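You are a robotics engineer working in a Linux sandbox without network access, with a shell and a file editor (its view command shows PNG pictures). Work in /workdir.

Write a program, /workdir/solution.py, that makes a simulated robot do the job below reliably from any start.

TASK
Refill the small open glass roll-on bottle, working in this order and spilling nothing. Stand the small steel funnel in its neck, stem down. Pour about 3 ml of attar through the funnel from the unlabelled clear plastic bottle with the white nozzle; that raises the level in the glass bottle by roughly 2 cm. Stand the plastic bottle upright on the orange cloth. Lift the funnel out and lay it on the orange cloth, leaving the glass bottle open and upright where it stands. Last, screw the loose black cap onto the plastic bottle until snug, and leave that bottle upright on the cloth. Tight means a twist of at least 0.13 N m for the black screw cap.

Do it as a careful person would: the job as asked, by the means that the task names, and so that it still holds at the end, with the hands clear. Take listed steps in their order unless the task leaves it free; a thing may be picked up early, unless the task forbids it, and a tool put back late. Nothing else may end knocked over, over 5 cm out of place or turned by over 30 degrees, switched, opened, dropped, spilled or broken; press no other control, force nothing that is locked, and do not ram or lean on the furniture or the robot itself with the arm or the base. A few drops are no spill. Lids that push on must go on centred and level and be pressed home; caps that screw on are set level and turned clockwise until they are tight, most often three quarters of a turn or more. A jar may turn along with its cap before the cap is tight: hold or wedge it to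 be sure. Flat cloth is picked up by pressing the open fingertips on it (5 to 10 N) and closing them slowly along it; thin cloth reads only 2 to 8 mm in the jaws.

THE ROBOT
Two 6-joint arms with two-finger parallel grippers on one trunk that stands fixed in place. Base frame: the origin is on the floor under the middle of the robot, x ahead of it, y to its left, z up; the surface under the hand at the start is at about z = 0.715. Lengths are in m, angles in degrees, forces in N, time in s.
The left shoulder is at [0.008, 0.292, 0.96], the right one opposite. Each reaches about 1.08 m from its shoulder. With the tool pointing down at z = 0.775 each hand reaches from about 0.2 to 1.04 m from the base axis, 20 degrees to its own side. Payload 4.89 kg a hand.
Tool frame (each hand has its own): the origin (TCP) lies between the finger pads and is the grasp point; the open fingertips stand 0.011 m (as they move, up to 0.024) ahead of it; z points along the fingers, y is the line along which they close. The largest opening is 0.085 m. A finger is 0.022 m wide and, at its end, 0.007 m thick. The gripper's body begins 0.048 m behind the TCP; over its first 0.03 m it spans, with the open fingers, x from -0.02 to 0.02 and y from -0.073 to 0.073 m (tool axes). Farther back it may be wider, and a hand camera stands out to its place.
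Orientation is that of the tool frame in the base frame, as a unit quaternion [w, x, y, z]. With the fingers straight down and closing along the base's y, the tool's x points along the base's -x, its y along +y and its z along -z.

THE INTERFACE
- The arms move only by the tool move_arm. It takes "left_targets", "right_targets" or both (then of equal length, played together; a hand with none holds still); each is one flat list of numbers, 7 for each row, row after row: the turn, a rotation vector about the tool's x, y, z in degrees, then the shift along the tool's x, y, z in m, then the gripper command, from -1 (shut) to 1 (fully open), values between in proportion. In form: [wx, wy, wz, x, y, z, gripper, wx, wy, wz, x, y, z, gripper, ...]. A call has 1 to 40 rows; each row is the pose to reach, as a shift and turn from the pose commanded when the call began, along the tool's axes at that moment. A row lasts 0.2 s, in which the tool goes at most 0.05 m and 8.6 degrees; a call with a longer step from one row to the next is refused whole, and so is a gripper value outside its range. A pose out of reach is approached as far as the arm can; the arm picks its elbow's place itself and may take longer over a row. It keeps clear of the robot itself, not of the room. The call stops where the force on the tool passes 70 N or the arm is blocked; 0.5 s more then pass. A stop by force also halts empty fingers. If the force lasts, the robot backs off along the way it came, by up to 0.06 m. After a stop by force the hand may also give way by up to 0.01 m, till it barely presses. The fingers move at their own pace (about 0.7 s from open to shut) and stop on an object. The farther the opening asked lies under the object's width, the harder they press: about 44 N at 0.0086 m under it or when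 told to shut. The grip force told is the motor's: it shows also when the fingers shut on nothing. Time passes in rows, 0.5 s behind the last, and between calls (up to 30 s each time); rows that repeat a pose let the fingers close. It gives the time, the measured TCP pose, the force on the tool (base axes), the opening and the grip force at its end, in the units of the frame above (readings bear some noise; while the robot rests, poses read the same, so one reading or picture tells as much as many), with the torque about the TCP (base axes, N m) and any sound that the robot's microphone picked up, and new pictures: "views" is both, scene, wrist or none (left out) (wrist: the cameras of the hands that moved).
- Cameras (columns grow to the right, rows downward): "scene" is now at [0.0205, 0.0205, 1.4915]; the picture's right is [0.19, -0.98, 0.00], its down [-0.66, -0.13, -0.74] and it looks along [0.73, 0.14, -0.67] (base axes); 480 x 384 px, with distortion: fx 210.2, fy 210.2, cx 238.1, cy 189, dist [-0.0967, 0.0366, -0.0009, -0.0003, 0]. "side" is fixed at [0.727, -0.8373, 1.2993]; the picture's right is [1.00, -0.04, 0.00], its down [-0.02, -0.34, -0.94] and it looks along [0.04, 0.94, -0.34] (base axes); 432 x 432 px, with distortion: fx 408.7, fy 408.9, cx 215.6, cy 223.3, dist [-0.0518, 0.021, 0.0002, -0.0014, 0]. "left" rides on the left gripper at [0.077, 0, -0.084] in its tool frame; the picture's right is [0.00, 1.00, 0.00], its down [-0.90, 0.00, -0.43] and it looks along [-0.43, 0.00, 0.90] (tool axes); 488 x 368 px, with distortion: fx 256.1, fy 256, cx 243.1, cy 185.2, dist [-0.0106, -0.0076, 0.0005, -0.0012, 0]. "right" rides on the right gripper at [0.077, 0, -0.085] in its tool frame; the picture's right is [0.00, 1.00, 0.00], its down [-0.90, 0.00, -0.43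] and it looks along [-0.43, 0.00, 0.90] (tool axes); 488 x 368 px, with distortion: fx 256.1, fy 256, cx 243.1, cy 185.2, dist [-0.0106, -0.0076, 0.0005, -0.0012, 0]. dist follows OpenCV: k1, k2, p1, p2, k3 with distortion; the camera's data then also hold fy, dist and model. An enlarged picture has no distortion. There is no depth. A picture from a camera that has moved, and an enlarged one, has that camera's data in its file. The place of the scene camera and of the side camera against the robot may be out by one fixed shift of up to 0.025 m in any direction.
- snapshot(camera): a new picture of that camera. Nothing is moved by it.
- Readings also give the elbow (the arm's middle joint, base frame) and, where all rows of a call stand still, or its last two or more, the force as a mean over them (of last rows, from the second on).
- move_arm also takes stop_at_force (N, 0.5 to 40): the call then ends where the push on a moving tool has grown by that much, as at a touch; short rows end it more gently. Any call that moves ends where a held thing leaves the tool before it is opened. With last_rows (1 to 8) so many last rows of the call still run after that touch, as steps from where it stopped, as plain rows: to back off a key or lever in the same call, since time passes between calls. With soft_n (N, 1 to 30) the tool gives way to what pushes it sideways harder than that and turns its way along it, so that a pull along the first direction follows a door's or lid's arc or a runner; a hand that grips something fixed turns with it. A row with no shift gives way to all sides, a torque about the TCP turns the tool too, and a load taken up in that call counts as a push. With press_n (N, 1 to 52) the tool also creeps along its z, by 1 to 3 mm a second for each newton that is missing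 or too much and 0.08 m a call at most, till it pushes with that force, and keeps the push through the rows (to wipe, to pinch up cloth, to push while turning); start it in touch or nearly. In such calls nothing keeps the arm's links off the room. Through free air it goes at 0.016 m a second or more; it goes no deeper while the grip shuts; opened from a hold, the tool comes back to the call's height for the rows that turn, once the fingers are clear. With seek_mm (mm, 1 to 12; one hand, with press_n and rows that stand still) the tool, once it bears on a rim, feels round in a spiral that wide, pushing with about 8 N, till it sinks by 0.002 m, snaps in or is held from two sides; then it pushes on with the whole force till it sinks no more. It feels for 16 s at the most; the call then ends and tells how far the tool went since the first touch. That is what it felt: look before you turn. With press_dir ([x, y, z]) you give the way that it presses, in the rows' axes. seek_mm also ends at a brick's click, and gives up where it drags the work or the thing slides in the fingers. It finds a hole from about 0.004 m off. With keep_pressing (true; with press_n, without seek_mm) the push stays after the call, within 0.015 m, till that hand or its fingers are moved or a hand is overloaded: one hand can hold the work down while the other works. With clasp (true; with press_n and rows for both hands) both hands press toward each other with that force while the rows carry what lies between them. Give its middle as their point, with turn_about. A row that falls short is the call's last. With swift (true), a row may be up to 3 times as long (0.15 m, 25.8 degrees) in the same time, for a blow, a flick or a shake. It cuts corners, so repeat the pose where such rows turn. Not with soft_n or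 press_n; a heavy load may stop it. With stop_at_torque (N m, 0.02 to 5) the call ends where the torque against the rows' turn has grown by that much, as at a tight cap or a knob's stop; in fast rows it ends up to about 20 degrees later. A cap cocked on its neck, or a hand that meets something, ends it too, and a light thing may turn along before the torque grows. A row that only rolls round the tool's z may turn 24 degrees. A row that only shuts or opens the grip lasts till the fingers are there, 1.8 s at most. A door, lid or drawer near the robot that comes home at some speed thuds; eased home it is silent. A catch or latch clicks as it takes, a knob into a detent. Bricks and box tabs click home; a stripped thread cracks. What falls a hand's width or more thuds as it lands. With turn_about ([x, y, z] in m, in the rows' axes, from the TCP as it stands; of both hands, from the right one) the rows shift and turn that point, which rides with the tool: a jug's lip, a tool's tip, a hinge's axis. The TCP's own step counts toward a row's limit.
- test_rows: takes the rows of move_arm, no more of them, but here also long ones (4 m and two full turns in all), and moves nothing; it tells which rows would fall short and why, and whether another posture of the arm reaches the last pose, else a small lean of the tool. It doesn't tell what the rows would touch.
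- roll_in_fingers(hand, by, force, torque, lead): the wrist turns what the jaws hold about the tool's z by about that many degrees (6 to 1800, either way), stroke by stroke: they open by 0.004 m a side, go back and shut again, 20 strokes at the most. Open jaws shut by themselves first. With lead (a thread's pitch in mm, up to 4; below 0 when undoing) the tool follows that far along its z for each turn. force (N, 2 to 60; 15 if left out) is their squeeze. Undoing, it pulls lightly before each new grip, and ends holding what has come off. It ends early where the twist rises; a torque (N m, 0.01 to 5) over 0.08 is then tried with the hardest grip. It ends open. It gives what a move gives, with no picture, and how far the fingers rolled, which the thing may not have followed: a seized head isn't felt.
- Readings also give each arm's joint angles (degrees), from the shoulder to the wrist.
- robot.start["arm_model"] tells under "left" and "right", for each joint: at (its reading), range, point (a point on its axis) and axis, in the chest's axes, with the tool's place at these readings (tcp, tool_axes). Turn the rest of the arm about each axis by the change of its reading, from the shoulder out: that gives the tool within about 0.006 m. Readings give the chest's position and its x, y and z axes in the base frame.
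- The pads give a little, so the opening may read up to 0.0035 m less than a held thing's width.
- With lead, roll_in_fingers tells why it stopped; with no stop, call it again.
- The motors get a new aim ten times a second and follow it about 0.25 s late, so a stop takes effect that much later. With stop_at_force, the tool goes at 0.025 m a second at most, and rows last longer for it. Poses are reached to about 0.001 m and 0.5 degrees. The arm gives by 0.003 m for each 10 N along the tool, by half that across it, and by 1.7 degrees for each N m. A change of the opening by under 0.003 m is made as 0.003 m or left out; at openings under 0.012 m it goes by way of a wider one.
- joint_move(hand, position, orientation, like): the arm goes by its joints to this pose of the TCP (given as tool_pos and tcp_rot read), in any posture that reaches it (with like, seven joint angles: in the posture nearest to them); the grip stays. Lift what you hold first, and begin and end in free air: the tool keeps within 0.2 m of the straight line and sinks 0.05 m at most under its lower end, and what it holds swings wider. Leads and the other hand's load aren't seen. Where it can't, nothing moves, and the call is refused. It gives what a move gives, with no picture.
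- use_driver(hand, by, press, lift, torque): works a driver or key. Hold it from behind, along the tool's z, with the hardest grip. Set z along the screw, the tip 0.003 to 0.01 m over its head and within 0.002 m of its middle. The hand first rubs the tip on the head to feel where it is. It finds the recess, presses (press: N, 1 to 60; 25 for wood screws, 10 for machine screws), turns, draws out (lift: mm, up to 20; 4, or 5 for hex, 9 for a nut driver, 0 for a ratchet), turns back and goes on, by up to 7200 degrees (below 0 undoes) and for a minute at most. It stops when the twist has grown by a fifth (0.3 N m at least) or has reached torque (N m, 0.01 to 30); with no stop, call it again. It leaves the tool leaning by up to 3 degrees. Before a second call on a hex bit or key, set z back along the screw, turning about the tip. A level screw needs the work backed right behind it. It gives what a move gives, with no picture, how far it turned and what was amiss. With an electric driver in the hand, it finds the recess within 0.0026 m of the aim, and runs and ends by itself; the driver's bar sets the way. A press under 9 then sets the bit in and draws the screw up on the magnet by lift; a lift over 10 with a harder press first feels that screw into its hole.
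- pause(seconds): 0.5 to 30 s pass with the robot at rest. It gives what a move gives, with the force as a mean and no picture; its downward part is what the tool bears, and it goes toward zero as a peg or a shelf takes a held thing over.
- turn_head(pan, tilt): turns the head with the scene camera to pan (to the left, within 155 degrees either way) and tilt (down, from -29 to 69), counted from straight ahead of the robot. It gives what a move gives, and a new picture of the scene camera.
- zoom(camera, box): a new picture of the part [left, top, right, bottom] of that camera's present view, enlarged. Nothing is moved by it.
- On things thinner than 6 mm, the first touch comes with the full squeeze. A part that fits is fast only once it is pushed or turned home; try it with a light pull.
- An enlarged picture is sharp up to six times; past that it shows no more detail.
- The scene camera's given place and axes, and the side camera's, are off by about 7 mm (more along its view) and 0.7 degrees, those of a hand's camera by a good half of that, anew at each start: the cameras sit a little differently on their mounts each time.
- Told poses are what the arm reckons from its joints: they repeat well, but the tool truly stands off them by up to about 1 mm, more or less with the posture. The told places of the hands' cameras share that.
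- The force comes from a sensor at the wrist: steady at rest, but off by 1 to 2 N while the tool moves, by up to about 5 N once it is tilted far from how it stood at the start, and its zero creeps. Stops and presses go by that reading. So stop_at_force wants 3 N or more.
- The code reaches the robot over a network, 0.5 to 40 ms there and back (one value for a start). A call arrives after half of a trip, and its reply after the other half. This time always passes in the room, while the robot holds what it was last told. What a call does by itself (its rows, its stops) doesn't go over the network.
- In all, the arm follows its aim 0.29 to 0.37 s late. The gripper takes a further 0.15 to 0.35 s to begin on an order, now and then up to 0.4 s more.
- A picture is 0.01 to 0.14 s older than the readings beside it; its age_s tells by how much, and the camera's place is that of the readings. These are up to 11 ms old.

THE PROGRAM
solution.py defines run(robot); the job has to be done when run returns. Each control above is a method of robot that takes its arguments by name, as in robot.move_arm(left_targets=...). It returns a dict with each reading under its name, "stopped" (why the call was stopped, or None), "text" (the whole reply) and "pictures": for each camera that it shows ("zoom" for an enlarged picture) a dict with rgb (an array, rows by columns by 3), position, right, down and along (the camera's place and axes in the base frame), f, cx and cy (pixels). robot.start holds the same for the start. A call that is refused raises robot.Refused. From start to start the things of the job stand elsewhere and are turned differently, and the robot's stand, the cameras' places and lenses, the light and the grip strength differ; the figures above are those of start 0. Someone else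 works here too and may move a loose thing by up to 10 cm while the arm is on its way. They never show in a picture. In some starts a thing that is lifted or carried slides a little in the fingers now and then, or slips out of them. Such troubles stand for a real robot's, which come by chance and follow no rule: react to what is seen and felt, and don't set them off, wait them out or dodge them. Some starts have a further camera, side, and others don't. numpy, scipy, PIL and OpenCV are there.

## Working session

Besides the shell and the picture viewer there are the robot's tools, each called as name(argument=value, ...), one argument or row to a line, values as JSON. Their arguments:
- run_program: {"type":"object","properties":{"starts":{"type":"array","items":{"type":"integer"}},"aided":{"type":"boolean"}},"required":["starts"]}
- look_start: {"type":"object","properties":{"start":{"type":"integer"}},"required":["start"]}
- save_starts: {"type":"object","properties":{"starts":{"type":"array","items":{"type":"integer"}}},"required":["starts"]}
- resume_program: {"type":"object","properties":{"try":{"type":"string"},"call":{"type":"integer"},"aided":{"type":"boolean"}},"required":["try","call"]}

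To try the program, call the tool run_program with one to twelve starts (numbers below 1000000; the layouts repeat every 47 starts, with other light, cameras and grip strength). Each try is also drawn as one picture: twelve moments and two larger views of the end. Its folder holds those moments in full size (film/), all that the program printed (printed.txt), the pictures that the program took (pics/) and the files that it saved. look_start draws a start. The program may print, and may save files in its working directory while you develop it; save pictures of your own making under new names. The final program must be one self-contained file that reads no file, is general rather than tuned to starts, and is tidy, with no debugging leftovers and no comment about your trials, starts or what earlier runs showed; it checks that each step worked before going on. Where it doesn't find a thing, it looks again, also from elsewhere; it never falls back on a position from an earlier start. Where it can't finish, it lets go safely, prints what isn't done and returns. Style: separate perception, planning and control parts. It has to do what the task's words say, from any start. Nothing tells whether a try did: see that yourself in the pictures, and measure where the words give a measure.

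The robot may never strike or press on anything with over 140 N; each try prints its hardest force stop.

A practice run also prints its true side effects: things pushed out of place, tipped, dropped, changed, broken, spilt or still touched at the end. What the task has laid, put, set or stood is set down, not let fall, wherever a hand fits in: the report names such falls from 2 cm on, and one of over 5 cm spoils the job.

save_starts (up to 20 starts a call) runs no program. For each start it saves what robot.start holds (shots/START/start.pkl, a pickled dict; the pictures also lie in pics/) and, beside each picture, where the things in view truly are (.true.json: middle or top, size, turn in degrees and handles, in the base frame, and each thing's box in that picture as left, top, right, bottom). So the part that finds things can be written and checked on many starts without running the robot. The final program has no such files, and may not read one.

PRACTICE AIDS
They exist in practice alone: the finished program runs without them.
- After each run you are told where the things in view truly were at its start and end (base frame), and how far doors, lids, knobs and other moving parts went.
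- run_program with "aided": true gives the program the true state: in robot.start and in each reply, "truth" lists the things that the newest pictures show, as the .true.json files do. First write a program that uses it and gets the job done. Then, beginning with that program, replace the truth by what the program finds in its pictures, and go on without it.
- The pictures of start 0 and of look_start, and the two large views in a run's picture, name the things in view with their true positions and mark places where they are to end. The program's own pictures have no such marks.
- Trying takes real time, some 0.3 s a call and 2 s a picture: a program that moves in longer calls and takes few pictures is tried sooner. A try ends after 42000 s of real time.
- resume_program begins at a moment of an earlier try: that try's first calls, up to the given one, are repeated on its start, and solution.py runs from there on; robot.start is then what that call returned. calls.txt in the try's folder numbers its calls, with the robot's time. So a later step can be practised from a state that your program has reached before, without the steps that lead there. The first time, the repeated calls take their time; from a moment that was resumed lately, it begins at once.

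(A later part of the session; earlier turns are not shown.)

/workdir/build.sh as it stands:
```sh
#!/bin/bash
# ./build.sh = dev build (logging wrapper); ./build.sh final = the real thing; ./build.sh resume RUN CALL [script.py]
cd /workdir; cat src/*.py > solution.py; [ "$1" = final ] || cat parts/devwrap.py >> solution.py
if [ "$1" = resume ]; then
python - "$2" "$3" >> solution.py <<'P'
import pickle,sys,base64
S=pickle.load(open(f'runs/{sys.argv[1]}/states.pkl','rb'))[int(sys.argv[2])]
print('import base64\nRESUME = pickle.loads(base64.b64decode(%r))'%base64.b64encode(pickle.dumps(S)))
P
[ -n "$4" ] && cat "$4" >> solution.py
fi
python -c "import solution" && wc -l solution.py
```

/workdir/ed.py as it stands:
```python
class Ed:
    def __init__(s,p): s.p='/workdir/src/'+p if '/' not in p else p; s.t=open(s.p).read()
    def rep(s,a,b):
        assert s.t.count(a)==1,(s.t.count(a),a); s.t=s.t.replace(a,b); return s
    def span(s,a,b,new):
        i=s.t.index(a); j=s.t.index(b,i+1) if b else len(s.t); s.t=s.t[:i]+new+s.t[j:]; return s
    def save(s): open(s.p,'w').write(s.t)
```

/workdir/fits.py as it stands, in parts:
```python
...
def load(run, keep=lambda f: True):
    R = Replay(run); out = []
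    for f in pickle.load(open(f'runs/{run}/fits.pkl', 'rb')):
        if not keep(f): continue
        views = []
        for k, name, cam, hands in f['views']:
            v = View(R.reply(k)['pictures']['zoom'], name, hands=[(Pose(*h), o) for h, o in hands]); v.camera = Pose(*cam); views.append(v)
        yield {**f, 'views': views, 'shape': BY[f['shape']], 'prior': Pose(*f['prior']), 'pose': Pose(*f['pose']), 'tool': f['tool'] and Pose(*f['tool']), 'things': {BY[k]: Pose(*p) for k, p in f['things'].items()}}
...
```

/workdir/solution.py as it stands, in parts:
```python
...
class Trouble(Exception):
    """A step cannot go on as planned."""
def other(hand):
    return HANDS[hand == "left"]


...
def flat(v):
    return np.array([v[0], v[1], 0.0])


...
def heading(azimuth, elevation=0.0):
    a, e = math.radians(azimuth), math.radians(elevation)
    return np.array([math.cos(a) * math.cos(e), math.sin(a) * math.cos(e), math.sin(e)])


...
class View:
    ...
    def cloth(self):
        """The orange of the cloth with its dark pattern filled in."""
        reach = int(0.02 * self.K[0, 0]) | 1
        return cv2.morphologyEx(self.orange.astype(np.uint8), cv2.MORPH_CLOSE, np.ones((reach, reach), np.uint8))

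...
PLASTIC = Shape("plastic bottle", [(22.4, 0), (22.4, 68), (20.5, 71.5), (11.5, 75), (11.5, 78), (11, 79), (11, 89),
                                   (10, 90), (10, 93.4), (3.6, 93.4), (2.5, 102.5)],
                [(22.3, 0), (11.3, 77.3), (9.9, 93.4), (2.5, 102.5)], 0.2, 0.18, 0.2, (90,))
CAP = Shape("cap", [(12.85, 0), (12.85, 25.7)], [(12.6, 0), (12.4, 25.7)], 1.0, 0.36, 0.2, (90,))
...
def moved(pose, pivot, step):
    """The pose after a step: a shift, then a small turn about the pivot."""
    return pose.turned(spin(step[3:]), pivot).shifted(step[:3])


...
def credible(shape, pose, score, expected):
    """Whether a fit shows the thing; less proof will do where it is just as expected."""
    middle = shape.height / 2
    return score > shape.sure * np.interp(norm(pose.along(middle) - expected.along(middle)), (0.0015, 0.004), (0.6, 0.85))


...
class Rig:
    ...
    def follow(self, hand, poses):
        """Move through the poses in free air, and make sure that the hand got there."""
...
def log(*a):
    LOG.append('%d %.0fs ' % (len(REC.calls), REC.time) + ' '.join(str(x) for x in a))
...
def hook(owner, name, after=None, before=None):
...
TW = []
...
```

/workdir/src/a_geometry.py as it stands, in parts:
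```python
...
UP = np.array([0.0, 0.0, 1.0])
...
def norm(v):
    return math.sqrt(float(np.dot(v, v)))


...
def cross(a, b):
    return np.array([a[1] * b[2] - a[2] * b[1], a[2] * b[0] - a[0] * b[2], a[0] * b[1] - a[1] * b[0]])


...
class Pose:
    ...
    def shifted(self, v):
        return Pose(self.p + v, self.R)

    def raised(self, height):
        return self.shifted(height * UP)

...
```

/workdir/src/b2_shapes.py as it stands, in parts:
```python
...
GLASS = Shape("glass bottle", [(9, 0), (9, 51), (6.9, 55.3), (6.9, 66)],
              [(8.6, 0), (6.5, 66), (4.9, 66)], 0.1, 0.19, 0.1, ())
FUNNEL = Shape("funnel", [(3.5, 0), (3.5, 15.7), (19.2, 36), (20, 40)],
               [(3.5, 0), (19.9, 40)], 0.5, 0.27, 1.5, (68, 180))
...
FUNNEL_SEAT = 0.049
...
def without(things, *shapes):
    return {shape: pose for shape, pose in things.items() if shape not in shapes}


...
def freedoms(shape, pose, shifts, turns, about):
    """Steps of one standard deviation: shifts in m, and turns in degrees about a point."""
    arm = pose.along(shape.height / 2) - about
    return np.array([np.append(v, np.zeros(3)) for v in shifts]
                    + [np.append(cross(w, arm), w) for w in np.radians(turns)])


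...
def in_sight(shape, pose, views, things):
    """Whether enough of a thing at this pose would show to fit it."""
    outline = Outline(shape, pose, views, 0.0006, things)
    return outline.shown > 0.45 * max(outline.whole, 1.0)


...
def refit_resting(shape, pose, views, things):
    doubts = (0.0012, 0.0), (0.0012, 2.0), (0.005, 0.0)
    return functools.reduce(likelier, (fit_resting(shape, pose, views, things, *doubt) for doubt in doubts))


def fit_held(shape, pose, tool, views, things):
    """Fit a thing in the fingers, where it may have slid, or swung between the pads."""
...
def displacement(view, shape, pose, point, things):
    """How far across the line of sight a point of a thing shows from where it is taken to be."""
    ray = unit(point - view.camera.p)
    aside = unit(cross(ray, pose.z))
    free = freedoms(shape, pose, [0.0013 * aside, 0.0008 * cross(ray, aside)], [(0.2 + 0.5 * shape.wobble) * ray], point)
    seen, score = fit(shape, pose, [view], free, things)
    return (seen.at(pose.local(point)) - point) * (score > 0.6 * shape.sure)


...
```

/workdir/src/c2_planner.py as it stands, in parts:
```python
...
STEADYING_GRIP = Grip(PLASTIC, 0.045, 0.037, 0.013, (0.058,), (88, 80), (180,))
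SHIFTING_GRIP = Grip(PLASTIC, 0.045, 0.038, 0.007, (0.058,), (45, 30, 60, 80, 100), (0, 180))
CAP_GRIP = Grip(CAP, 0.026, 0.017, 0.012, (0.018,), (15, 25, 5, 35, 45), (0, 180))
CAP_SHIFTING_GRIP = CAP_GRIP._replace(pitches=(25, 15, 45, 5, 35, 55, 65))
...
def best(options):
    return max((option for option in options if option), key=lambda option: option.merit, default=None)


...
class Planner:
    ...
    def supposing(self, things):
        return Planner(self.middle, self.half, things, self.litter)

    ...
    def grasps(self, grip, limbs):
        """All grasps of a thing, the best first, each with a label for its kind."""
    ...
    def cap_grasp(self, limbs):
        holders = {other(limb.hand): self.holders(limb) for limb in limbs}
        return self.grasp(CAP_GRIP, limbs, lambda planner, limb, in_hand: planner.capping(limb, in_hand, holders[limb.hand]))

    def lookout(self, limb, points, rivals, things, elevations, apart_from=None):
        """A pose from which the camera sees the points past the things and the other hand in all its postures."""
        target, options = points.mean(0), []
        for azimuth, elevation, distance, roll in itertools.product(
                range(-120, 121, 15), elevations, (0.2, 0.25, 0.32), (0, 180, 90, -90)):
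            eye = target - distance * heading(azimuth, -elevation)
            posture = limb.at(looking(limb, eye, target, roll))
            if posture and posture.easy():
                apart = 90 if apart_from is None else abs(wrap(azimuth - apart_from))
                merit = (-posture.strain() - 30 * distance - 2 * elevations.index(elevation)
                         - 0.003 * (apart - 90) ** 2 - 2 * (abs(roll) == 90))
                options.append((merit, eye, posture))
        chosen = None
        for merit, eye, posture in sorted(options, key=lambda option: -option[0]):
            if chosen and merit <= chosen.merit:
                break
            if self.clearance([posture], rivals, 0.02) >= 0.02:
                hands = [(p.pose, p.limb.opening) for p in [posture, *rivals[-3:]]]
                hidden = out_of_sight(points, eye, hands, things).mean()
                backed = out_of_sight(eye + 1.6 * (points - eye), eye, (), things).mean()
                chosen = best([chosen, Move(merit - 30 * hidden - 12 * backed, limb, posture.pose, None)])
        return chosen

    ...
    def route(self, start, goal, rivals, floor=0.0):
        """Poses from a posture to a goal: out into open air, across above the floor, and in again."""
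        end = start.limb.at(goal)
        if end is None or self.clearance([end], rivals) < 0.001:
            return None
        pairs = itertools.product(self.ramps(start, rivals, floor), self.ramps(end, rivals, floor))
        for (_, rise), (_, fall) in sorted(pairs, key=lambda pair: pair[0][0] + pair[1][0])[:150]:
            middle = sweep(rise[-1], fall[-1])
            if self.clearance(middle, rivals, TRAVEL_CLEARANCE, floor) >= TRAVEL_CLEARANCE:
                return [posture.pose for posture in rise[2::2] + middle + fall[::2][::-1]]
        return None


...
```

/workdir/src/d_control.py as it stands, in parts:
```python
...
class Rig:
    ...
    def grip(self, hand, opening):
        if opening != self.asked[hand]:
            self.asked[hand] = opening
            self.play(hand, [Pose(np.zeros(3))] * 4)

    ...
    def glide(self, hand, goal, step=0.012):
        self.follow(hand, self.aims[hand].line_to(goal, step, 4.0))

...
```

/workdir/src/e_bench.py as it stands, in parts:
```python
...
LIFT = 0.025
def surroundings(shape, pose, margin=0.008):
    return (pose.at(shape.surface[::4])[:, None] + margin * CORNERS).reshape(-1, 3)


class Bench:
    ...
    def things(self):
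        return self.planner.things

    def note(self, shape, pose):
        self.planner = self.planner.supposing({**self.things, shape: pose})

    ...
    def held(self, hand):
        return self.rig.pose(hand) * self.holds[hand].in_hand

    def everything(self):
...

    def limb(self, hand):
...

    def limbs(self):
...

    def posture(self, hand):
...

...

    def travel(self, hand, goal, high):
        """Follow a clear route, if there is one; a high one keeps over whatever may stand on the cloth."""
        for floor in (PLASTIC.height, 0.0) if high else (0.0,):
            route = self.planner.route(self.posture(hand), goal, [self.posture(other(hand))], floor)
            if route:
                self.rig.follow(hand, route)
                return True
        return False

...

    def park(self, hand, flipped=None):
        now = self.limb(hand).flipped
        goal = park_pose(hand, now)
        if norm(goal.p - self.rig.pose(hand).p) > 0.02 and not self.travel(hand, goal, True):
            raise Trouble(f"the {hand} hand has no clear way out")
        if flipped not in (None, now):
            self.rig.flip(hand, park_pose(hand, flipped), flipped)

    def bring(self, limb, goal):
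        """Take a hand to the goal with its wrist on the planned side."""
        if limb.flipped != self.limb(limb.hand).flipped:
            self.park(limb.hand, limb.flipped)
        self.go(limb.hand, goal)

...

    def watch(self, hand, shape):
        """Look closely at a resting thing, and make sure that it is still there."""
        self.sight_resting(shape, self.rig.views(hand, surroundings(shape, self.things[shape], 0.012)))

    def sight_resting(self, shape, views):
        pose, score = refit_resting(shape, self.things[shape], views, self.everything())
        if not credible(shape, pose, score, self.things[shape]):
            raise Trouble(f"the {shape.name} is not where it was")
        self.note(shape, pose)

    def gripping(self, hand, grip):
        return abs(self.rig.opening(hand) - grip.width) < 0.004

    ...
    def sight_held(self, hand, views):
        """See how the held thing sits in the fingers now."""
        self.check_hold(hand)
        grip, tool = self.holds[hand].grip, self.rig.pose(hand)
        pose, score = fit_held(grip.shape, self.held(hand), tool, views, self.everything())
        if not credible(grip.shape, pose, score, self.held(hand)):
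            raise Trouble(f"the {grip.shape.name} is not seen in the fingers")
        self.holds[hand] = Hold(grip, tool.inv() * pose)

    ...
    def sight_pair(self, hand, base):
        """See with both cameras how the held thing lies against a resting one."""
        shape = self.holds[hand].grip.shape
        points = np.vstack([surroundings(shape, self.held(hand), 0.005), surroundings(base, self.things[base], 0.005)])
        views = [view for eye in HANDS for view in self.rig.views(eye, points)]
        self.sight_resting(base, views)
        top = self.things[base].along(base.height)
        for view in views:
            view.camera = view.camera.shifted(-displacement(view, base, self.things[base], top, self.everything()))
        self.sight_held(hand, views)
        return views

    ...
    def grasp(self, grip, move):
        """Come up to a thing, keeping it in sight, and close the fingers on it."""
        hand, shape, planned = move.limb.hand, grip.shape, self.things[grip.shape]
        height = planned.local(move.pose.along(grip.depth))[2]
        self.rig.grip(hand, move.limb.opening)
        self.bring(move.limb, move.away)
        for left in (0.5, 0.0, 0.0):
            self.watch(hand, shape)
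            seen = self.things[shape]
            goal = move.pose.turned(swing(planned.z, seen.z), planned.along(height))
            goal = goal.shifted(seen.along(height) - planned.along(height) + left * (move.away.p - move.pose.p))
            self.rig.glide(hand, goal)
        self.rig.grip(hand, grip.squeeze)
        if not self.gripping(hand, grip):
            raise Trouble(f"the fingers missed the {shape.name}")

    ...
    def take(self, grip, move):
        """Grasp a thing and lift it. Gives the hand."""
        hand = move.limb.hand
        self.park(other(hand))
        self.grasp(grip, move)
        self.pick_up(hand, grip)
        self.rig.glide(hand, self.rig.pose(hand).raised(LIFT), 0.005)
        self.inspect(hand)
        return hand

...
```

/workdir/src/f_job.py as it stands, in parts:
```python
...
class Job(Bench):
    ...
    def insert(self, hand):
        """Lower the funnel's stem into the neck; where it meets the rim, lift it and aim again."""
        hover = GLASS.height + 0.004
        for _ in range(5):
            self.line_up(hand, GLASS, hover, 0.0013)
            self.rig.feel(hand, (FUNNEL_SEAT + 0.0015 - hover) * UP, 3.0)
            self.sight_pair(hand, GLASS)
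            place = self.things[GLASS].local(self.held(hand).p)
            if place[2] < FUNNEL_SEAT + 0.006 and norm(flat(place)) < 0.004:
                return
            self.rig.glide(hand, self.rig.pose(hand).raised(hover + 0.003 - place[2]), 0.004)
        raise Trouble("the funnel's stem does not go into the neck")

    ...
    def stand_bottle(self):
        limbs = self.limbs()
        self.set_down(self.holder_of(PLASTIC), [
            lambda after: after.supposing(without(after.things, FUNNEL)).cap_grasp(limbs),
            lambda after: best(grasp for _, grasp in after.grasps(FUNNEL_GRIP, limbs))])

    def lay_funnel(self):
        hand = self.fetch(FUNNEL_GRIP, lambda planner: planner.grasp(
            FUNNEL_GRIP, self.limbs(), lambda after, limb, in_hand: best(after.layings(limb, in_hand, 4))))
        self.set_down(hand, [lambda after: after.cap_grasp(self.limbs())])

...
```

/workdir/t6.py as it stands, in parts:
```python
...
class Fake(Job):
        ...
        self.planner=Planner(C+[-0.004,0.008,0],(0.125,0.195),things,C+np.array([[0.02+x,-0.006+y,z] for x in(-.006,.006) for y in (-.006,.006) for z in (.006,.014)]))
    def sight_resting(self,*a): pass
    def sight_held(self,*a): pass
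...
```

```bash
cd /workdir && export OMP_NUM_THREADS=1 OPENBLAS_NUM_THREADS=1 && python - <<'E'
from ed import Ed
Ed('b2_shapes.py').rep('''    free = freedoms(shape, pose, [0.0013 * aside, 0.0008 * cross(ray, aside)], [(0.2 + 0.5 * shape.wobble) * ray], point)
''','''    free = freedoms(shape, pose, [0.0013 * aside, 0.0008 * cross(ray, aside)], [max(0.5, 0.6 * shape.wobble) * ray], point)
''').save()
Ed('e_bench.py').rep('''        pose, score = refit_resting(shape, self.things[shape], views, self.everything())
''','''        if not in_sight(shape, self.things[shape], views, self.everything()):
            return
        pose, score = refit_resting(shape, self.things[shape], views, self.everything())
''').rep('''        pose, score = fit_held(grip.shape''','''        if not in_sight(grip.shape, self.held(hand), views, self.everything()):
            return
        pose, score = fit_held(grip.shape''').rep('"""Look closely at a resting thing, and make sure that it is still there."""','"""Look closely at a resting thing, and make sure that it is still there, unless something hides it."""') \
.rep('''        self.rig.glide(hand, self.rig.pose(hand).raised(LIFT), 0.005)
''','''        way = self.held(hand).z if self.held(hand).tilt < 8 else UP
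        self.rig.glide(hand, self.rig.pose(hand).shifted(LIFT * way), 0.005)
''').save()
Ed('f_job.py').rep('(FUNNEL_SEAT + 0.0015 - hover) * UP, 3.0)','(FUNNEL_SEAT + 0.0015 - hover) * self.things[GLASS].z, 3.0)') \
.rep('after.supposing(without(after.things, FUNNEL)).cap_grasp(limbs)','after.supposing(without(after.things, FUNNEL)).cap_access(limbs)') \
.rep('[lambda after: after.cap_grasp(self.limbs())]','[lambda after: after.cap_access(self.limbs())]').save()
Ed('c2_planner.py').rep('0.012, (0.018,),','0.012, (0.019, 0.025),').rep('''    def lookout(''','''    def cap_access(self, limbs):
        """A grasp of the cap for screwing it on or, as a poor second, for moving it to a better place."""
        return self.cap_grasp(limbs) or best(move._replace(merit=move.merit - 20)
                                             for _, move in self.grasps(CAP_SHIFTING_GRIP, limbs))

    def lookout(''').save()
E
./build.sh; (timeout 570 python t6.py '[8,24,0,16,19,43,26]' > t6a.txt 2>&1 & timeout 570 python t6.py '[21,25,32,28,34,36,17,11]' > t6b.txt 2>&1; wait); cat t6a.txt t6b.txt
```

```text
1950 solution.py
8 F r0/45 m32|P lF-45/80^ m4|put31|F l-15/34 m22|put17|C r0/25 m7|P lF-35/88^ m10|span90 rows 1221 24s
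24 F l-30/45 m32|P lF-30/80^ m16|put27|F l-15/34 m22|put11|C r14/25 m1|P lF-26/88^ m10|span75 rows 1167 25s
0 F r14/25 m29|P lF-14/88^ m8|put36|F r74/44^ m22|put25|C r59/45 m16|P lF-57/88^ m10|span45 rows 1107 20s
16 F r14/45 m32|P lF-14/80^ m16|put28|F l-15/34 m22|put25|C l-45/35 m15|P rF50/88^ m8|span45 rows 1138 28s
19 F r14/45 m32|P lF-59/80^ m6|put39|F l-15/45 m24|put23|C r0/14 m12|P lF-30/88^ m10|span90 rows 1199 26s
43 F r14/45 m32|RESTAND|P l-14/29 m42|put27|P rF25/80^ m17|put52|F l-15/45 m27|put38|C l-75/14 m27|P rF42/88^ m12|span90 rows 1179 33s
26 RESTAND|P l-14/45 m54|put38|F l-30/45 m31|P lF-16/80^ m16|put37|F r15/44 m27|put25|C r59/25 m14|P lF-46/88^ m11|span30 rows 1115 31s
21 F l-30/45 m32|P lF-30/80^ m13|put23|F l-15/34 m22|put15|C l-59/45 m5|P rF39/88^ m9|span30 rows 1113 31s
25 F r44/45 m31|P lF-30/88^ m6|put33|F r14/45 m28|put21|C r75/35 m10|P lF-43/88^ m12|span30 rows 1115 24s
32 F r0/45 m32|P lF-30/80^ m16|put19|F r14/45 m28|put15|C r59/25 m3|P lF-49/88^ m11|span30 rows 1126 23s
28 F r14/55 m30|P lF0/80^ m16|put37|F l-14/34 m23|put27|C l-75/35 m16|P rF47/88^ m9|span45 rows 1158 20s
34 F r14/45 m32|P lF-14/80^ m11|put30|F r15/34 m22|put17|C r59/35 m8|P lF-48/88^ m11|span30 rows 1113 23s
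36 F r29/45 m30|P lF-45/80^ m14|put41|F r15/44 m28|put29|C r75/35 m17|P lF-38/88^ m12|span45 rows 1094 15s
17 F r14/45 m32|P lF-30/80^ m16|put41|F r14/44 m26|put29|C r75/25^ m18|P lF-34/88^ m12|span30 rows 1069 18s
11 F r14/45 m32|P lF-59/80^ m4|put47|F r30/44 m27|put32|C l-59/14 m21|P rF52/88^ m8|span90 rows 1193 16s
```

```bash
cd /workdir && cat > moves.py <<'E'
"""python moves.py RUNS : jumps of any thing in the truth that no hand was near"""
import pickle,sys,numpy as np,collections
for run in sys.argv[1:]:
    s,c=pickle.load(open(f'runs/{run}/rec.pkl','rb')); seen=collections.defaultdict(list); out=[]; tool={}; prev={}
    for k,r in enumerate([s]+[x[2] for x in c]):
        if isinstance(r,str): continue
        prev=dict(tool); tool.update({h:np.array(r[h+'_tool_pos']) for h in('left','right') if h+'_tool_pos' in r})
        names=collections.Counter(t['name'] for t in r.get('truth',[]))
        for t in r.get('truth',[]):
            p=np.array(t.get('centre',t.get('top',[0,0,0]))); L=seen[t['name']]
            if L and min(np.linalg.norm(p-q) for q in L)>.006:
                near=min(np.linalg.norm(p-q) for q in [*tool.values(),*prev.values()])
                d=min(L,key=lambda q:np.linalg.norm(p-q))
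                if near>.07 and t['name'] not in('gold cap','attar stock bottle','tester card','white nozzle') and np.linalg.norm(p-d)<.15 and (p[2]>.83 or names[t['name']]==1 and t['name'] not in('black screw cap','roller plug')): out.append((k,t['name'],d.tolist(),p.tolist()))
            L.append(p)
    if out: print(run,out[:3])
E
python moves.py $(ls runs | grep -E '^02[456]_') | cut -c1-330
```

```text
(no output)
```

```bash
cd /workdir && export OMP_NUM_THREADS=1 OPENBLAS_NUM_THREADS=1 && python - <<'E'
from ed import Ed
Ed('c2_planner.py').rep('''"""Poses from a posture to a goal: out into open air, across above the floor, and in again."""''','''"""Poses from a posture to a goal: those out into open air and across above the floor, and those in again."""''') \
.rep('return [posture.pose for posture in rise[2::2] + middle + fall[::2][::-1]]','return [[posture.pose for posture in part] for part in (rise[2::2] + middle, fall[:-1:2][::-1])]').save()
Ed('e_bench.py').span('    def travel(','    def park(','''    def travel(self, hand, goal, high, toward=None):
        """Follow a clear route, if there is one; a high one keeps over whatever may stand on the cloth."""
        for floor in (PLASTIC.height, 0.0) if high else (0.0,):
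            route = self.planner.route(self.posture(hand), goal, [self.posture(other(hand))], floor)
            if route and toward:
                self.rig.follow(hand, route[0])
                self.descend(hand, route[1], toward)
            elif route:
                self.rig.follow(hand, route[0] + route[1])
            if route:
                return True
        return False

    def descend(self, hand, poses, shape):
        """Come down toward a thing in short stretches, making sure before each that the way is as planned."""
        self.check_scene(hand)
        for k in range(0, len(poses), 2):
            if k:
                self.watch(hand, shape)
            self.rig.follow(hand, poses[k:k + 2])

    def go(self, hand, goal, toward=None):
        """Take a hand to the goal, if need be by way of its parking place. Loads are carried low."""
        if not self.travel(hand, goal, hand not in self.holds, toward):
            self.park(hand)
            if not self.travel(hand, goal, hand not in self.holds, toward):
                raise Trouble(f"the {hand} hand has no clear route")

''').rep('def bring(self, limb, goal):','def bring(self, limb, goal, toward=None):').rep('self.go(limb.hand, goal)','self.go(limb.hand, goal, toward)') \
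.rep('self.bring(move.limb, move.away)','self.bring(move.limb, move.away, shape)') \
.span('    def watch(','    def gripping(','''    def sighted(self, shape, views):
        """Where the pictures show a resting thing, which must be about where it was unless something hides it."""
        expected = self.things[shape]
        if not in_sight(shape, expected, views, self.everything()):
            return expected
        pose, score = refit_resting(shape, expected, views, self.everything())
        if not credible(shape, pose, score, expected):
            raise Trouble(f"the {shape.name} is not where it was")
        return pose

    def watch(self, hand, shape):
        """Look closely at a resting thing."""
        self.note(shape, self.sighted(shape, self.rig.views(hand, surroundings(shape, self.things[shape], 0.012))))

    def check_scene(self, hand):
        """Look over all resting things for any that has been moved."""
        views = self.rig.views(hand, np.vstack([surroundings(*thing) for thing in self.things.items()]), 2.0)
        for shape, expected in self.things.items():
            pose = self.sighted(shape, views)
            if norm(pose.p - expected.p) > 0.004:
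                self.note(shape, pose)

''').rep('        self.sight_resting(base, views)\n','        self.note(base, self.sighted(base, views))\n').save()
E
sed -i 's/    def sight_resting(self,\*a): pass/    def sighted(self,s,v): return self.things[s]/' t6.py
cat > parts/inject.py <<'E'

# fault injection (development only): FAULTS maps a start's left tool position to a fault name
FAULT = [None]
def once(name):
    if FAULT[0] == name:
        FAULT[0] = None; log('INJECT', name); return True
def mislead(j, shape):
    p = j.things[shape]; m = j.planner.middle
    for az in range(0, 360, 20):
        q = p.shifted(0.06 * heading(az + 40))
        if np.all(np.abs(q.p - m)[:2] < (0.1, 0.17)) and all(norm(flat(q.p - o.p)) > 0.065 for s, o in j.things.items() if s is not shape): return j.note(shape, q)
def drop(j, hand):
    a = j.rig.asked[hand]; j.rig.grip(hand, a + 0.02); j.rig.grip(hand, a)
hook(Job, '__init__', after=lambda _, j, r: FAULT.__setitem__(0, FAULTS.get(tuple(r.start['left_tool_pos']))))
hook(Job, 'seat_funnel', before=lambda j: (once('funnel moved') and mislead(j, FUNNEL), once('plastic moved early') and mislead(j, PLASTIC)))
hook(Job, 'pour', before=lambda j: once('plastic moved') and mislead(j, PLASTIC))
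hook(Job, 'screw_cap', before=lambda j: once('cap moved') and mislead(j, CAP))
def taken(hand, j, grip, move):
    if grip.shape is FUNNEL and once('glass moved'): mislead(j, GLASS)
    if grip.shape is CAP and once('plastic moved late'): mislead(j, PLASTIC)
    if grip.shape is FUNNEL and once('funnel drop'): drop(j, hand)
    if grip.shape is CAP and once('cap drop'): drop(j, hand)
    if grip.shape is PLASTIC and once('plastic drop'): drop(j, hand)
hook(Bench, 'take', after=taken)
def boom(name):
    if once(name): raise Trouble('injected')
hook(Job, 'read_level', after=lambda _, j, h: j.level > 0.016 and boom('pour break'))
hook(Rig, 'twist', after=lambda *a: len(TW) > 12 and boom('screw break'))
hook(Bench, 'grasp', before=lambda j, g, m: g is STEADYING_GRIP and once('cap drop high') and drop(j, other(m.limb.hand)))
E
cat > inject.sh <<'E'
#!/bin/bash
# ./inject.sh "{start: fault, ...}"
cd /workdir; ./build.sh >/dev/null; python - "$1" >> solution.py <<'P'
import pickle,sys
print('FAULTS =',{tuple(pickle.load(open(f'shots/{s}/start.pkl','rb'))['left_tool_pos']):f for s,f in eval(sys.argv[1]).items()})
P
cat parts/inject.py >> solution.py; python -c "import solution; print(solution.FAULTS)"
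E
chmod +x inject.sh; python t6.py '[3]'; ./inject.sh "{7:'funnel moved',10:'plastic moved',12:'glass moved',14:'funnel drop',17:'cap drop',20:'pour break',22:'screw break',23:'plastic moved late'}"; cp -r src bak/027
```

```text
3 F r14/45 m32|P lF-14/80^ m13|put41|F r90/35^ m24|put31|C r29/14 m19|P lF-41/88^ m12|span90 rows 1071 18s
{(0.4993, 0.255, 1.1756): 'funnel moved', (0.4895, 0.2737, 1.183): 'plastic moved', (0.4714, 0.3037, 1.2231): 'glass moved', (0.5286, 0.2711, 1.159): 'funnel drop', (0.5334, 0.1741, 1.1588): 'cap drop', (0.5301, 0.3319, 1.1748): 'pour break', (0.5359, 0.2961, 1.2178): 'screw break', (0.5152, 0.2212, 1.2129): 'plastic moved late'}
```

run_program(
  starts=[7,10,12,14,17,20,22,23],
  aided=true,
)

```text
start 7: the program ran to its end; ended at 655 s after 344 calls; force stops 0; side effects: none; picture: runs/027_start7/film.png
truly, at the start (base frame, m): small steel funnel middle [0.927, -0.054, 0.865], turned -47.0 degrees; roll-on bottle middle [0.805, 0.044, 0.878], turned -84.0 degrees; cloth-covered stand middle [0.871, 0.013, 0.78], turned -90.0 degrees; plain plastic bottle middle [0.911, 0.144, 0.891], turned -1.0 degrees; orange cloth top [0.875, 0.005, 0.845], turned -90.0 degrees
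truly, at the end (base frame, m): small steel funnel middle [0.899, -0.08, 0.857], turned -172.0 degrees; roll-on bottle middle [0.805, 0.044, 0.878], turned -84.0 degrees; cloth-covered stand middle [0.871, 0.013, 0.78], turned -90.0 degrees; plain plastic bottle middle [0.806, -0.051, 0.891], turned 13.0 degrees; orange cloth top [0.875, 0.005, 0.845], turned -90.0 degrees; black screw cap middle [0.77, 0.38, 0.808], turned -87.0 degrees; black screw cap middle [0.8, 0.47, 0.808], turned -88.0 degrees; black screw cap middle [0.77, 0.56, 0.808], turned -90.0 degrees; attar stock bottle middle [0.77, 0.38, 0.761], turned -87.0 degrees; attar stock bottle middle [0.8, 0.47, 0.761], turned -88.0 degrees; gold cap middle [0.6, 0.402, 0.73], turned -90.0 degrees; gold cap middle [0.59, 0.431, 0.73], turned -90.0 degrees; gold cap middle [0.575, 0.41, 0.73], turned -90.0 degrees; roller plug middle [0.587, 0.323, 0.725], turned 81.0 degrees; roller plug middle [0.596, 0.299, 0.725], turned 14.0 degrees; atomiser button middle [0.79, -0.39, 0.813], slid to -0.0 (shut 0.0, open 0.006)
truly, parts that move: atomiser button slides from 0 (shut) to 6 (open) mm: -0 at the start, -0 to -0 on the way, -0 at the end; syringe plunger slides from 0 (shut) to 58 (open) mm: -0 at the start, -0 to -0 on the way, -0 at the end; oil pump slides from 0 (shut) to 13 (open) mm: -0 at the start, -0 to -0 on the way, -0 at the end
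Trouble: the funnel is not where it was.
344 | calls | 111 | pics | 655s | cpu 78

start 10: the program ran to its end; ended at 622 s after 342 calls; force stops 0; side effects: none; picture: runs/027_start10/film.png
truly, at the start (base frame, m): small steel funnel middle [0.839, -0.09, 0.865], turned -117.0 degrees; roll-on bottle middle [0.849, 0.119, 0.878], turned 72.0 degrees; cloth-covered stand middle [0.921, 0.063, 0.78], turned -90.0 degrees; plain plastic bottle middle [0.9, 0.22, 0.89], turned -107.0 degrees; orange cloth top [0.925, 0.055, 0.845], turned -90.0 degrees
truly, at the end (base frame, m): small steel funnel middle [0.971, 0.162, 0.857], turned 29.0 degrees; roll-on bottle middle [0.848, 0.119, 0.878], turned 70.0 degrees; cloth-covered stand middle [0.921, 0.063, 0.78], turned -90.0 degrees; plain plastic bottle middle [0.852, -0.017, 0.891], turned -108.0 degrees; orange cloth top [0.925, 0.055, 0.845], turned -90.0 degrees; atomiser button middle [0.84, -0.34, 0.813], slid to -0.0 (shut 0.0, open 0.006); oil pump middle [0.976, -0.465, 0.904], slid to -0.0 (shut 0.0, open 0.013); small glass beaker middle [0.64, -0.33, 0.744], turned -90.0 degrees; rose water atomiser middle [0.84, -0.34, 0.758], turned -90.0 degrees; black screw cap middle [0.852, -0.017, 0.939], turned -167.0 degrees; sponge middle [0.66, -0.445, 0.728]; white nozzle middle [0.852, -0.017, 0.937], turned -108.0 degrees
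truly, parts that move: syringe plunger slides from 0 (shut) to 58 (open) mm: -0 at the start, -0 to -0 on the way, -0 at the end; atomiser button slides from 0 (shut) to 6 (open) mm: -0 at the start, -0 to -0 on the way, -0 at the end; oil pump slides from 0 (shut) to 13 (open) mm: -0 at the start, -0 to -0 on the way, -0 at the end
Trouble: the plastic bottle is not where it was.
342 | calls | 112 | pics | 622s | cpu 85

start 12: the program ran to its end; ended at 858 s after 451 calls; force stops 0; side effects: none; picture: runs/027_start12/film.png
truly, at the start (base frame, m): small steel funnel middle [0.868, -0.077, 0.863], turned -63.0 degrees; roll-on bottle middle [0.988, 0.109, 0.878], turned 119.0 degrees; cloth-covered stand middle [0.971, 0.063, 0.78], turned -90.0 degrees; plain plastic bottle middle [1.024, 0.185, 0.891], turned 135.0 degrees; orange cloth top [0.975, 0.055, 0.845], turned -90.0 degrees
truly, at the end (base frame, m): small steel funnel middle [0.923, 0.034, 0.857], turned -164.0 degrees; roll-on bottle middle [0.988, 0.109, 0.878], turned 119.0 degrees; cloth-covered stand middle [0.971, 0.063, 0.78], turned -90.0 degrees; plain plastic bottle middle [0.913, -0.057, 0.891], turned 153.0 degrees; orange cloth top [0.975, 0.055, 0.845], turned -90.0 degrees; atomiser button middle [0.89, -0.34, 0.813], slid to -0.0 (shut 0.0, open 0.006); small glass beaker middle [0.69, -0.33, 0.744], turned -90.0 degrees; oil pump middle [1.026, -0.465, 0.904], slid to -0.0 (shut 0.0, open 0.013); black screw cap middle [0.913, -0.057, 0.939], turned -171.0 degrees; sponge middle [0.71, -0.445, 0.728]; white nozzle middle [0.913, -0.057, 0.937], turned 153.0 degrees; rose water atomiser middle [0.89, -0.34, 0.758], turned -90.0 degrees
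truly, parts that move: syringe plunger slides from 0 (shut) to 58 (open) mm: -0 at the start, -0 to -0 on the way, -0 at the end; atomiser button slides from 0 (shut) to 6 (open) mm: -0 at the start, -0 to -0 on the way, -0 at the end; oil pump slides from 0 (shut) to 13 (open) mm: -0 at the start, -0 to -0 on the way, -0 at the end
Trouble: the glass bottle is not where it was.
451 | calls | 122 | pics | 858s | cpu 89

start 14: the program ran to its end; ended at 699 s after 379 calls; force stops 0; side effects: none; picture: runs/027_start14/film.png
truly, at the start (base frame, m): small steel funnel middle [0.778, 0.013, 0.865], turned 123.0 degrees; roll-on bottle middle [0.809, -0.052, 0.878], turned 100.0 degrees; cloth-covered stand middle [0.871, -0.037, 0.78], turned -90.0 degrees; plain plastic bottle middle [0.877, 0.086, 0.891], turned -149.0 degrees; orange cloth top [0.875, -0.045, 0.845], turned -90.0 degrees; black screw cap middle [0.77, 0.33, 0.808], turned -87.0 degrees; gold cap middle [0.55, 0.352, 0.73], turned -90.0 degrees; roller plug middle [0.555, 0.25, 0.725], turned 107.0 degrees; roller plug middle [0.564, 0.272, 0.725], turned 40.0 degrees; roller plug middle [0.587, 0.273, 0.725], turned 81.0 degrees; gold cap middle [0.575, 0.36, 0.73], turned -90.0 degrees; roller plug middle [0.596, 0.249, 0.725], turned 14.0 degrees; gold cap middle [0.6, 0.352, 0.73], turned -90.0 degrees; gold cap middle [0.56, 0.381, 0.73], turned -90.0 degrees; steel plug dish middle [0.575, 0.255, 0.723], turned -90.0 degrees; gold cap middle [0.59, 0.381, 0.73], turned -90.0 degrees
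truly, at the end (base frame, m): small steel funnel middle [0.857, -0.115, 0.857], turned 12.0 degrees; roll-on bottle middle [0.809, -0.052, 0.878], turned 100.0 degrees; cloth-covered stand middle [0.871, -0.037, 0.78], turned -90.0 degrees; plain plastic bottle middle [0.806, 0.083, 0.891], turned -154.0 degrees; orange cloth top [0.875, -0.045, 0.845], turned -90.0 degrees; black screw cap middle [0.77, 0.33, 0.808], turned -87.0 degrees; black screw cap middle [0.8, 0.42, 0.808], turned -88.0 degrees; black screw cap middle [0.806, 0.083, 0.939], turned -131.0 degrees; white nozzle middle [0.806, 0.083, 0.937], turned -154.0 degrees; black screw cap middle [0.77, 0.51, 0.808], turned -90.0 degrees; attar stock bottle middle [0.77, 0.33, 0.761], turned -87.0 degrees; attar stock bottle middle [0.8, 0.42, 0.761], turned -88.0 degrees; gold cap middle [0.6, 0.352, 0.73], turned -90.0 degrees; white screw cap middle [0.77, 0.645, 0.833], turned -75.0 degrees; attar stock bottle middle [0.77, 0.51, 0.761], turned -90.0 degrees; gold cap middle [0.59, 0.381, 0.73], turned -90.0 degrees
truly, parts that move: atomiser button slides from 0 (shut) to 6 (open) mm: -0 at the start, -0 to -0 on the way, -0 at the end; syringe plunger slides from 0 (shut) to 58 (open) mm: -0 at the start, -0 to -0 on the way, -0 at the end
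Trouble: the funnel is not in the fingers.
379 | calls | 122 | pics | 699s | cpu 89

start 17: the program ran to its end; ended at 785 s after 427 calls; force stops 0; side effects: none; picture: runs/027_start17/film.png
truly, at the start (base frame, m): small steel funnel middle [0.933, -0.195, 0.865], turned -139.0 degrees; roll-on bottle middle [0.864, -0.112, 0.878], turned 153.0 degrees; cloth-covered stand middle [0.921, -0.037, 0.78], turned -90.0 degrees; plain plastic bottle middle [0.896, 0.077, 0.891], turned -55.0 degrees; orange cloth top [0.925, -0.045, 0.845], turned -90.0 degrees; white nozzle middle [0.896, 0.077, 0.937], turned -55.0 degrees; roller plug middle [0.605, 0.25, 0.725], turned 107.0 degrees; tester card middle [0.62, -0.19, 0.715], turned -86.0 degrees
truly, at the end (base frame, m): small steel funnel middle [0.947, -0.134, 0.857], turned 27.0 degrees; roll-on bottle middle [0.864, -0.112, 0.878], turned 153.0 degrees; cloth-covered stand middle [0.921, -0.037, 0.78], turned -90.0 degrees; plain plastic bottle middle [0.857, 0.068, 0.891], turned -38.0 degrees; orange cloth top [0.925, -0.045, 0.845], turned -90.0 degrees; black screw cap middle [0.82, 0.33, 0.808], turned -87.0 degrees; black screw cap middle [0.85, 0.42, 0.808], turned -88.0 degrees; black screw cap middle [0.82, 0.51, 0.808], turned -90.0 degrees; black screw cap middle [0.857, 0.068, 0.939], turned -177.0 degrees; white nozzle middle [0.857, 0.068, 0.937], turned -38.0 degrees; attar stock bottle middle [0.82, 0.33, 0.761], turned -87.0 degrees; gold cap middle [0.65, 0.352, 0.73], turned -90.0 degrees; gold cap middle [0.64, 0.381, 0.73], turned -90.0 degrees; gold cap middle [0.625, 0.36, 0.73], turned -90.0 degrees; gold cap middle [0.61, 0.381, 0.73], turned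 -90.0 degrees; gold cap middle [0.6, 0.352, 0.73], turned -90.0 degrees
truly, parts that move: syringe plunger slides from 0 (shut) to 58 (open) mm: -0 at the start, -0 to -0 on the way, -0 at the end; atomiser button slides from 0 (shut) to 6 (open) mm: -0 at the start, -0 to -0 on the way, -0 at the end; oil pump slides from 0 (shut) to 13 (open) mm: -0 at the start, -0 to -0 on the way, -0 at the end
Trouble: the cap is not in the fingers.
427 | calls | 129 | pics | 785s | cpu 86

start 20: the program ran to its end; ended at 723 s after 400 calls; force stops 0; side effects: none; picture: runs/027_start20/film.png
truly, at the start (base frame, m): small steel funnel middle [1.02, 0.007, 0.865], turned 156.0 degrees; roll-on bottle middle [0.855, 0.034, 0.878], turned -55.0 degrees; cloth-covered stand middle [0.921, 0.063, 0.78], turned -90.0 degrees; plain plastic bottle middle [0.929, 0.204, 0.891], turned -32.0 degrees; orange cloth top [0.925, 0.055, 0.845], turned -90.0 degrees
truly, at the end (base frame, m): small steel funnel middle [0.916, -0.024, 0.857], turned -14.0 degrees; roll-on bottle middle [0.855, 0.034, 0.878], turned -55.0 degrees; cloth-covered stand middle [0.921, 0.063, 0.78], turned -90.0 degrees; plain plastic bottle middle [0.856, 0.183, 0.891], turned -36.0 degrees; orange cloth top [0.925, 0.055, 0.845], turned -90.0 degrees; atomiser button middle [0.84, -0.34, 0.813], slid to -0.0 (shut 0.0, open 0.006); oil pump middle [0.976, -0.465, 0.904], slid to -0.0 (shut 0.0, open 0.013); small glass beaker middle [0.64, -0.33, 0.744], turned -90.0 degrees; rose water atomiser middle [0.84, -0.34, 0.758], turned -90.0 degrees; black screw cap middle [0.856, 0.183, 0.939], turned -74.0 degrees; sponge middle [0.66, -0.445, 0.728]; white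 nozzle middle [0.856, 0.183, 0.937], turned -36.0 degrees
truly, parts that move: syringe plunger slides from 0 (shut) to 58 (open) mm: -0 at the start, -0 to -0 on the way, -0 at the end; atomiser button slides from 0 (shut) to 6 (open) mm: -0 at the start, -0 to -0 on the way, -0 at the end; oil pump slides from 0 (shut) to 13 (open) mm: -0 at the start, -0 to -0 on the way, -0 at the end
Trouble: injected.
400 | calls | 129 | pics | 723s | cpu 82

start 22: the program ran to its end; ended at 671 s after 353 calls; force stops 0; side effects: none; picture: runs/027_start22/film.png
truly, at the start (base frame, m): small steel funnel middle [0.985, -0.071, 0.865], turned -70.0 degrees; roll-on bottle middle [0.871, 0.012, 0.878], turned 143.0 degrees; cloth-covered stand middle [0.921, 0.063, 0.78], turned -90.0 degrees; plain plastic bottle middle [0.974, 0.116, 0.891], turned 27.0 degrees; orange cloth top [0.925, 0.055, 0.845], turned -90.0 degrees
truly, at the end (base frame, m): small steel funnel middle [0.916, -0.05, 0.857], turned 152.0 degrees; roll-on bottle middle [0.871, 0.012, 0.878], turned 142.0 degrees; cloth-covered stand middle [0.921, 0.063, 0.78], turned -90.0 degrees; plain plastic bottle middle [0.853, 0.173, 0.891], turned 43.0 degrees; orange cloth top [0.925, 0.055, 0.845], turned -90.0 degrees; atomiser button middle [0.84, -0.34, 0.813], slid to -0.0 (shut 0.0, open 0.006); oil pump middle [0.976, -0.465, 0.904], slid to -0.0 (shut 0.0, open 0.013); small glass beaker middle [0.64, -0.33, 0.744], turned -90.0 degrees; rose water atomiser middle [0.84, -0.34, 0.758], turned -90.0 degrees; black screw cap middle [0.853, 0.173, 0.939], turned -68.0 degrees; sponge middle [0.66, -0.445, 0.728]; white nozzle middle [0.853, 0.173, 0.937],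 turned 43.0 degrees
truly, parts that move: syringe plunger slides from 0 (shut) to 58 (open) mm: -0 at the start, -0 to -0 on the way, -0 at the end; atomiser button slides from 0 (shut) to 6 (open) mm: -0 at the start, -0 to -0 on the way, -0 at the end; oil pump slides from 0 (shut) to 13 (open) mm: -0 at the start, -0 to -0 on the way, -0 at the end
Trouble: injected.
353 | calls | 120 | pics | 671s | cpu 88

start 23: the program ran to its end; ended at 735 s after 395 calls; force stops 0; side effects: none; picture: runs/027_start23/film.png
truly, at the start (base frame, m): small steel funnel middle [0.892, -0.169, 0.865], turned -122.0 degrees; roll-on bottle middle [0.858, -0.092, 0.878], turned 145.0 degrees; cloth-covered stand middle [0.921, -0.037, 0.78], turned -90.0 degrees; plain plastic bottle middle [0.967, 0.074, 0.891], turned -96.0 degrees; orange cloth top [0.925, -0.045, 0.845], turned -90.0 degrees
truly, at the end (base frame, m): small steel funnel middle [0.933, -0.129, 0.857], turned 125.0 degrees; roll-on bottle middle [0.858, -0.092, 0.878], turned 145.0 degrees; cloth-covered stand middle [0.921, -0.037, 0.78], turned -90.0 degrees; plain plastic bottle middle [0.861, 0.06, 0.891], turned -91.0 degrees; orange cloth top [0.925, -0.045, 0.845], turned -90.0 degrees; black screw cap middle [0.82, 0.33, 0.808], turned -87.0 degrees; black screw cap middle [0.85, 0.42, 0.808], turned -88.0 degrees; black screw cap middle [0.82, 0.51, 0.808], turned -90.0 degrees; black screw cap middle [0.861, 0.06, 0.939], turned -176.0 degrees; white nozzle middle [0.861, 0.06, 0.937], turned -91.0 degrees; attar stock bottle middle [0.82, 0.33, 0.761], turned -87.0 degrees; gold cap middle [0.65, 0.352, 0.73], turned -90.0 degrees; gold cap middle [0.64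, 0.381, 0.73], turned -90.0 degrees; gold cap middle [0.625, 0.36, 0.73], turned -90.0 degrees; gold cap middle [0.61, 0.381, 0.73], turned -90.0 degrees; gold cap middle [0.6, 0.352, 0.73], turned -90.0 degrees
truly, parts that move: syringe plunger slides from 0 (shut) to 58 (open) mm: -0 at the start, -0 to -0 on the way, -0 at the end; atomiser button slides from 0 (shut) to 6 (open) mm: -0 at the start, -0 to -0 on the way, -0 at the end; oil pump slides from 0 (shut) to 13 (open) mm: -0 at the start, -0 to -0 on the way, -0 at the end
Trouble: the plastic bottle is not where it was.
Trouble: the right hand has no clear route.
395 | calls | 125 | pics | 735s | cpu 86
```

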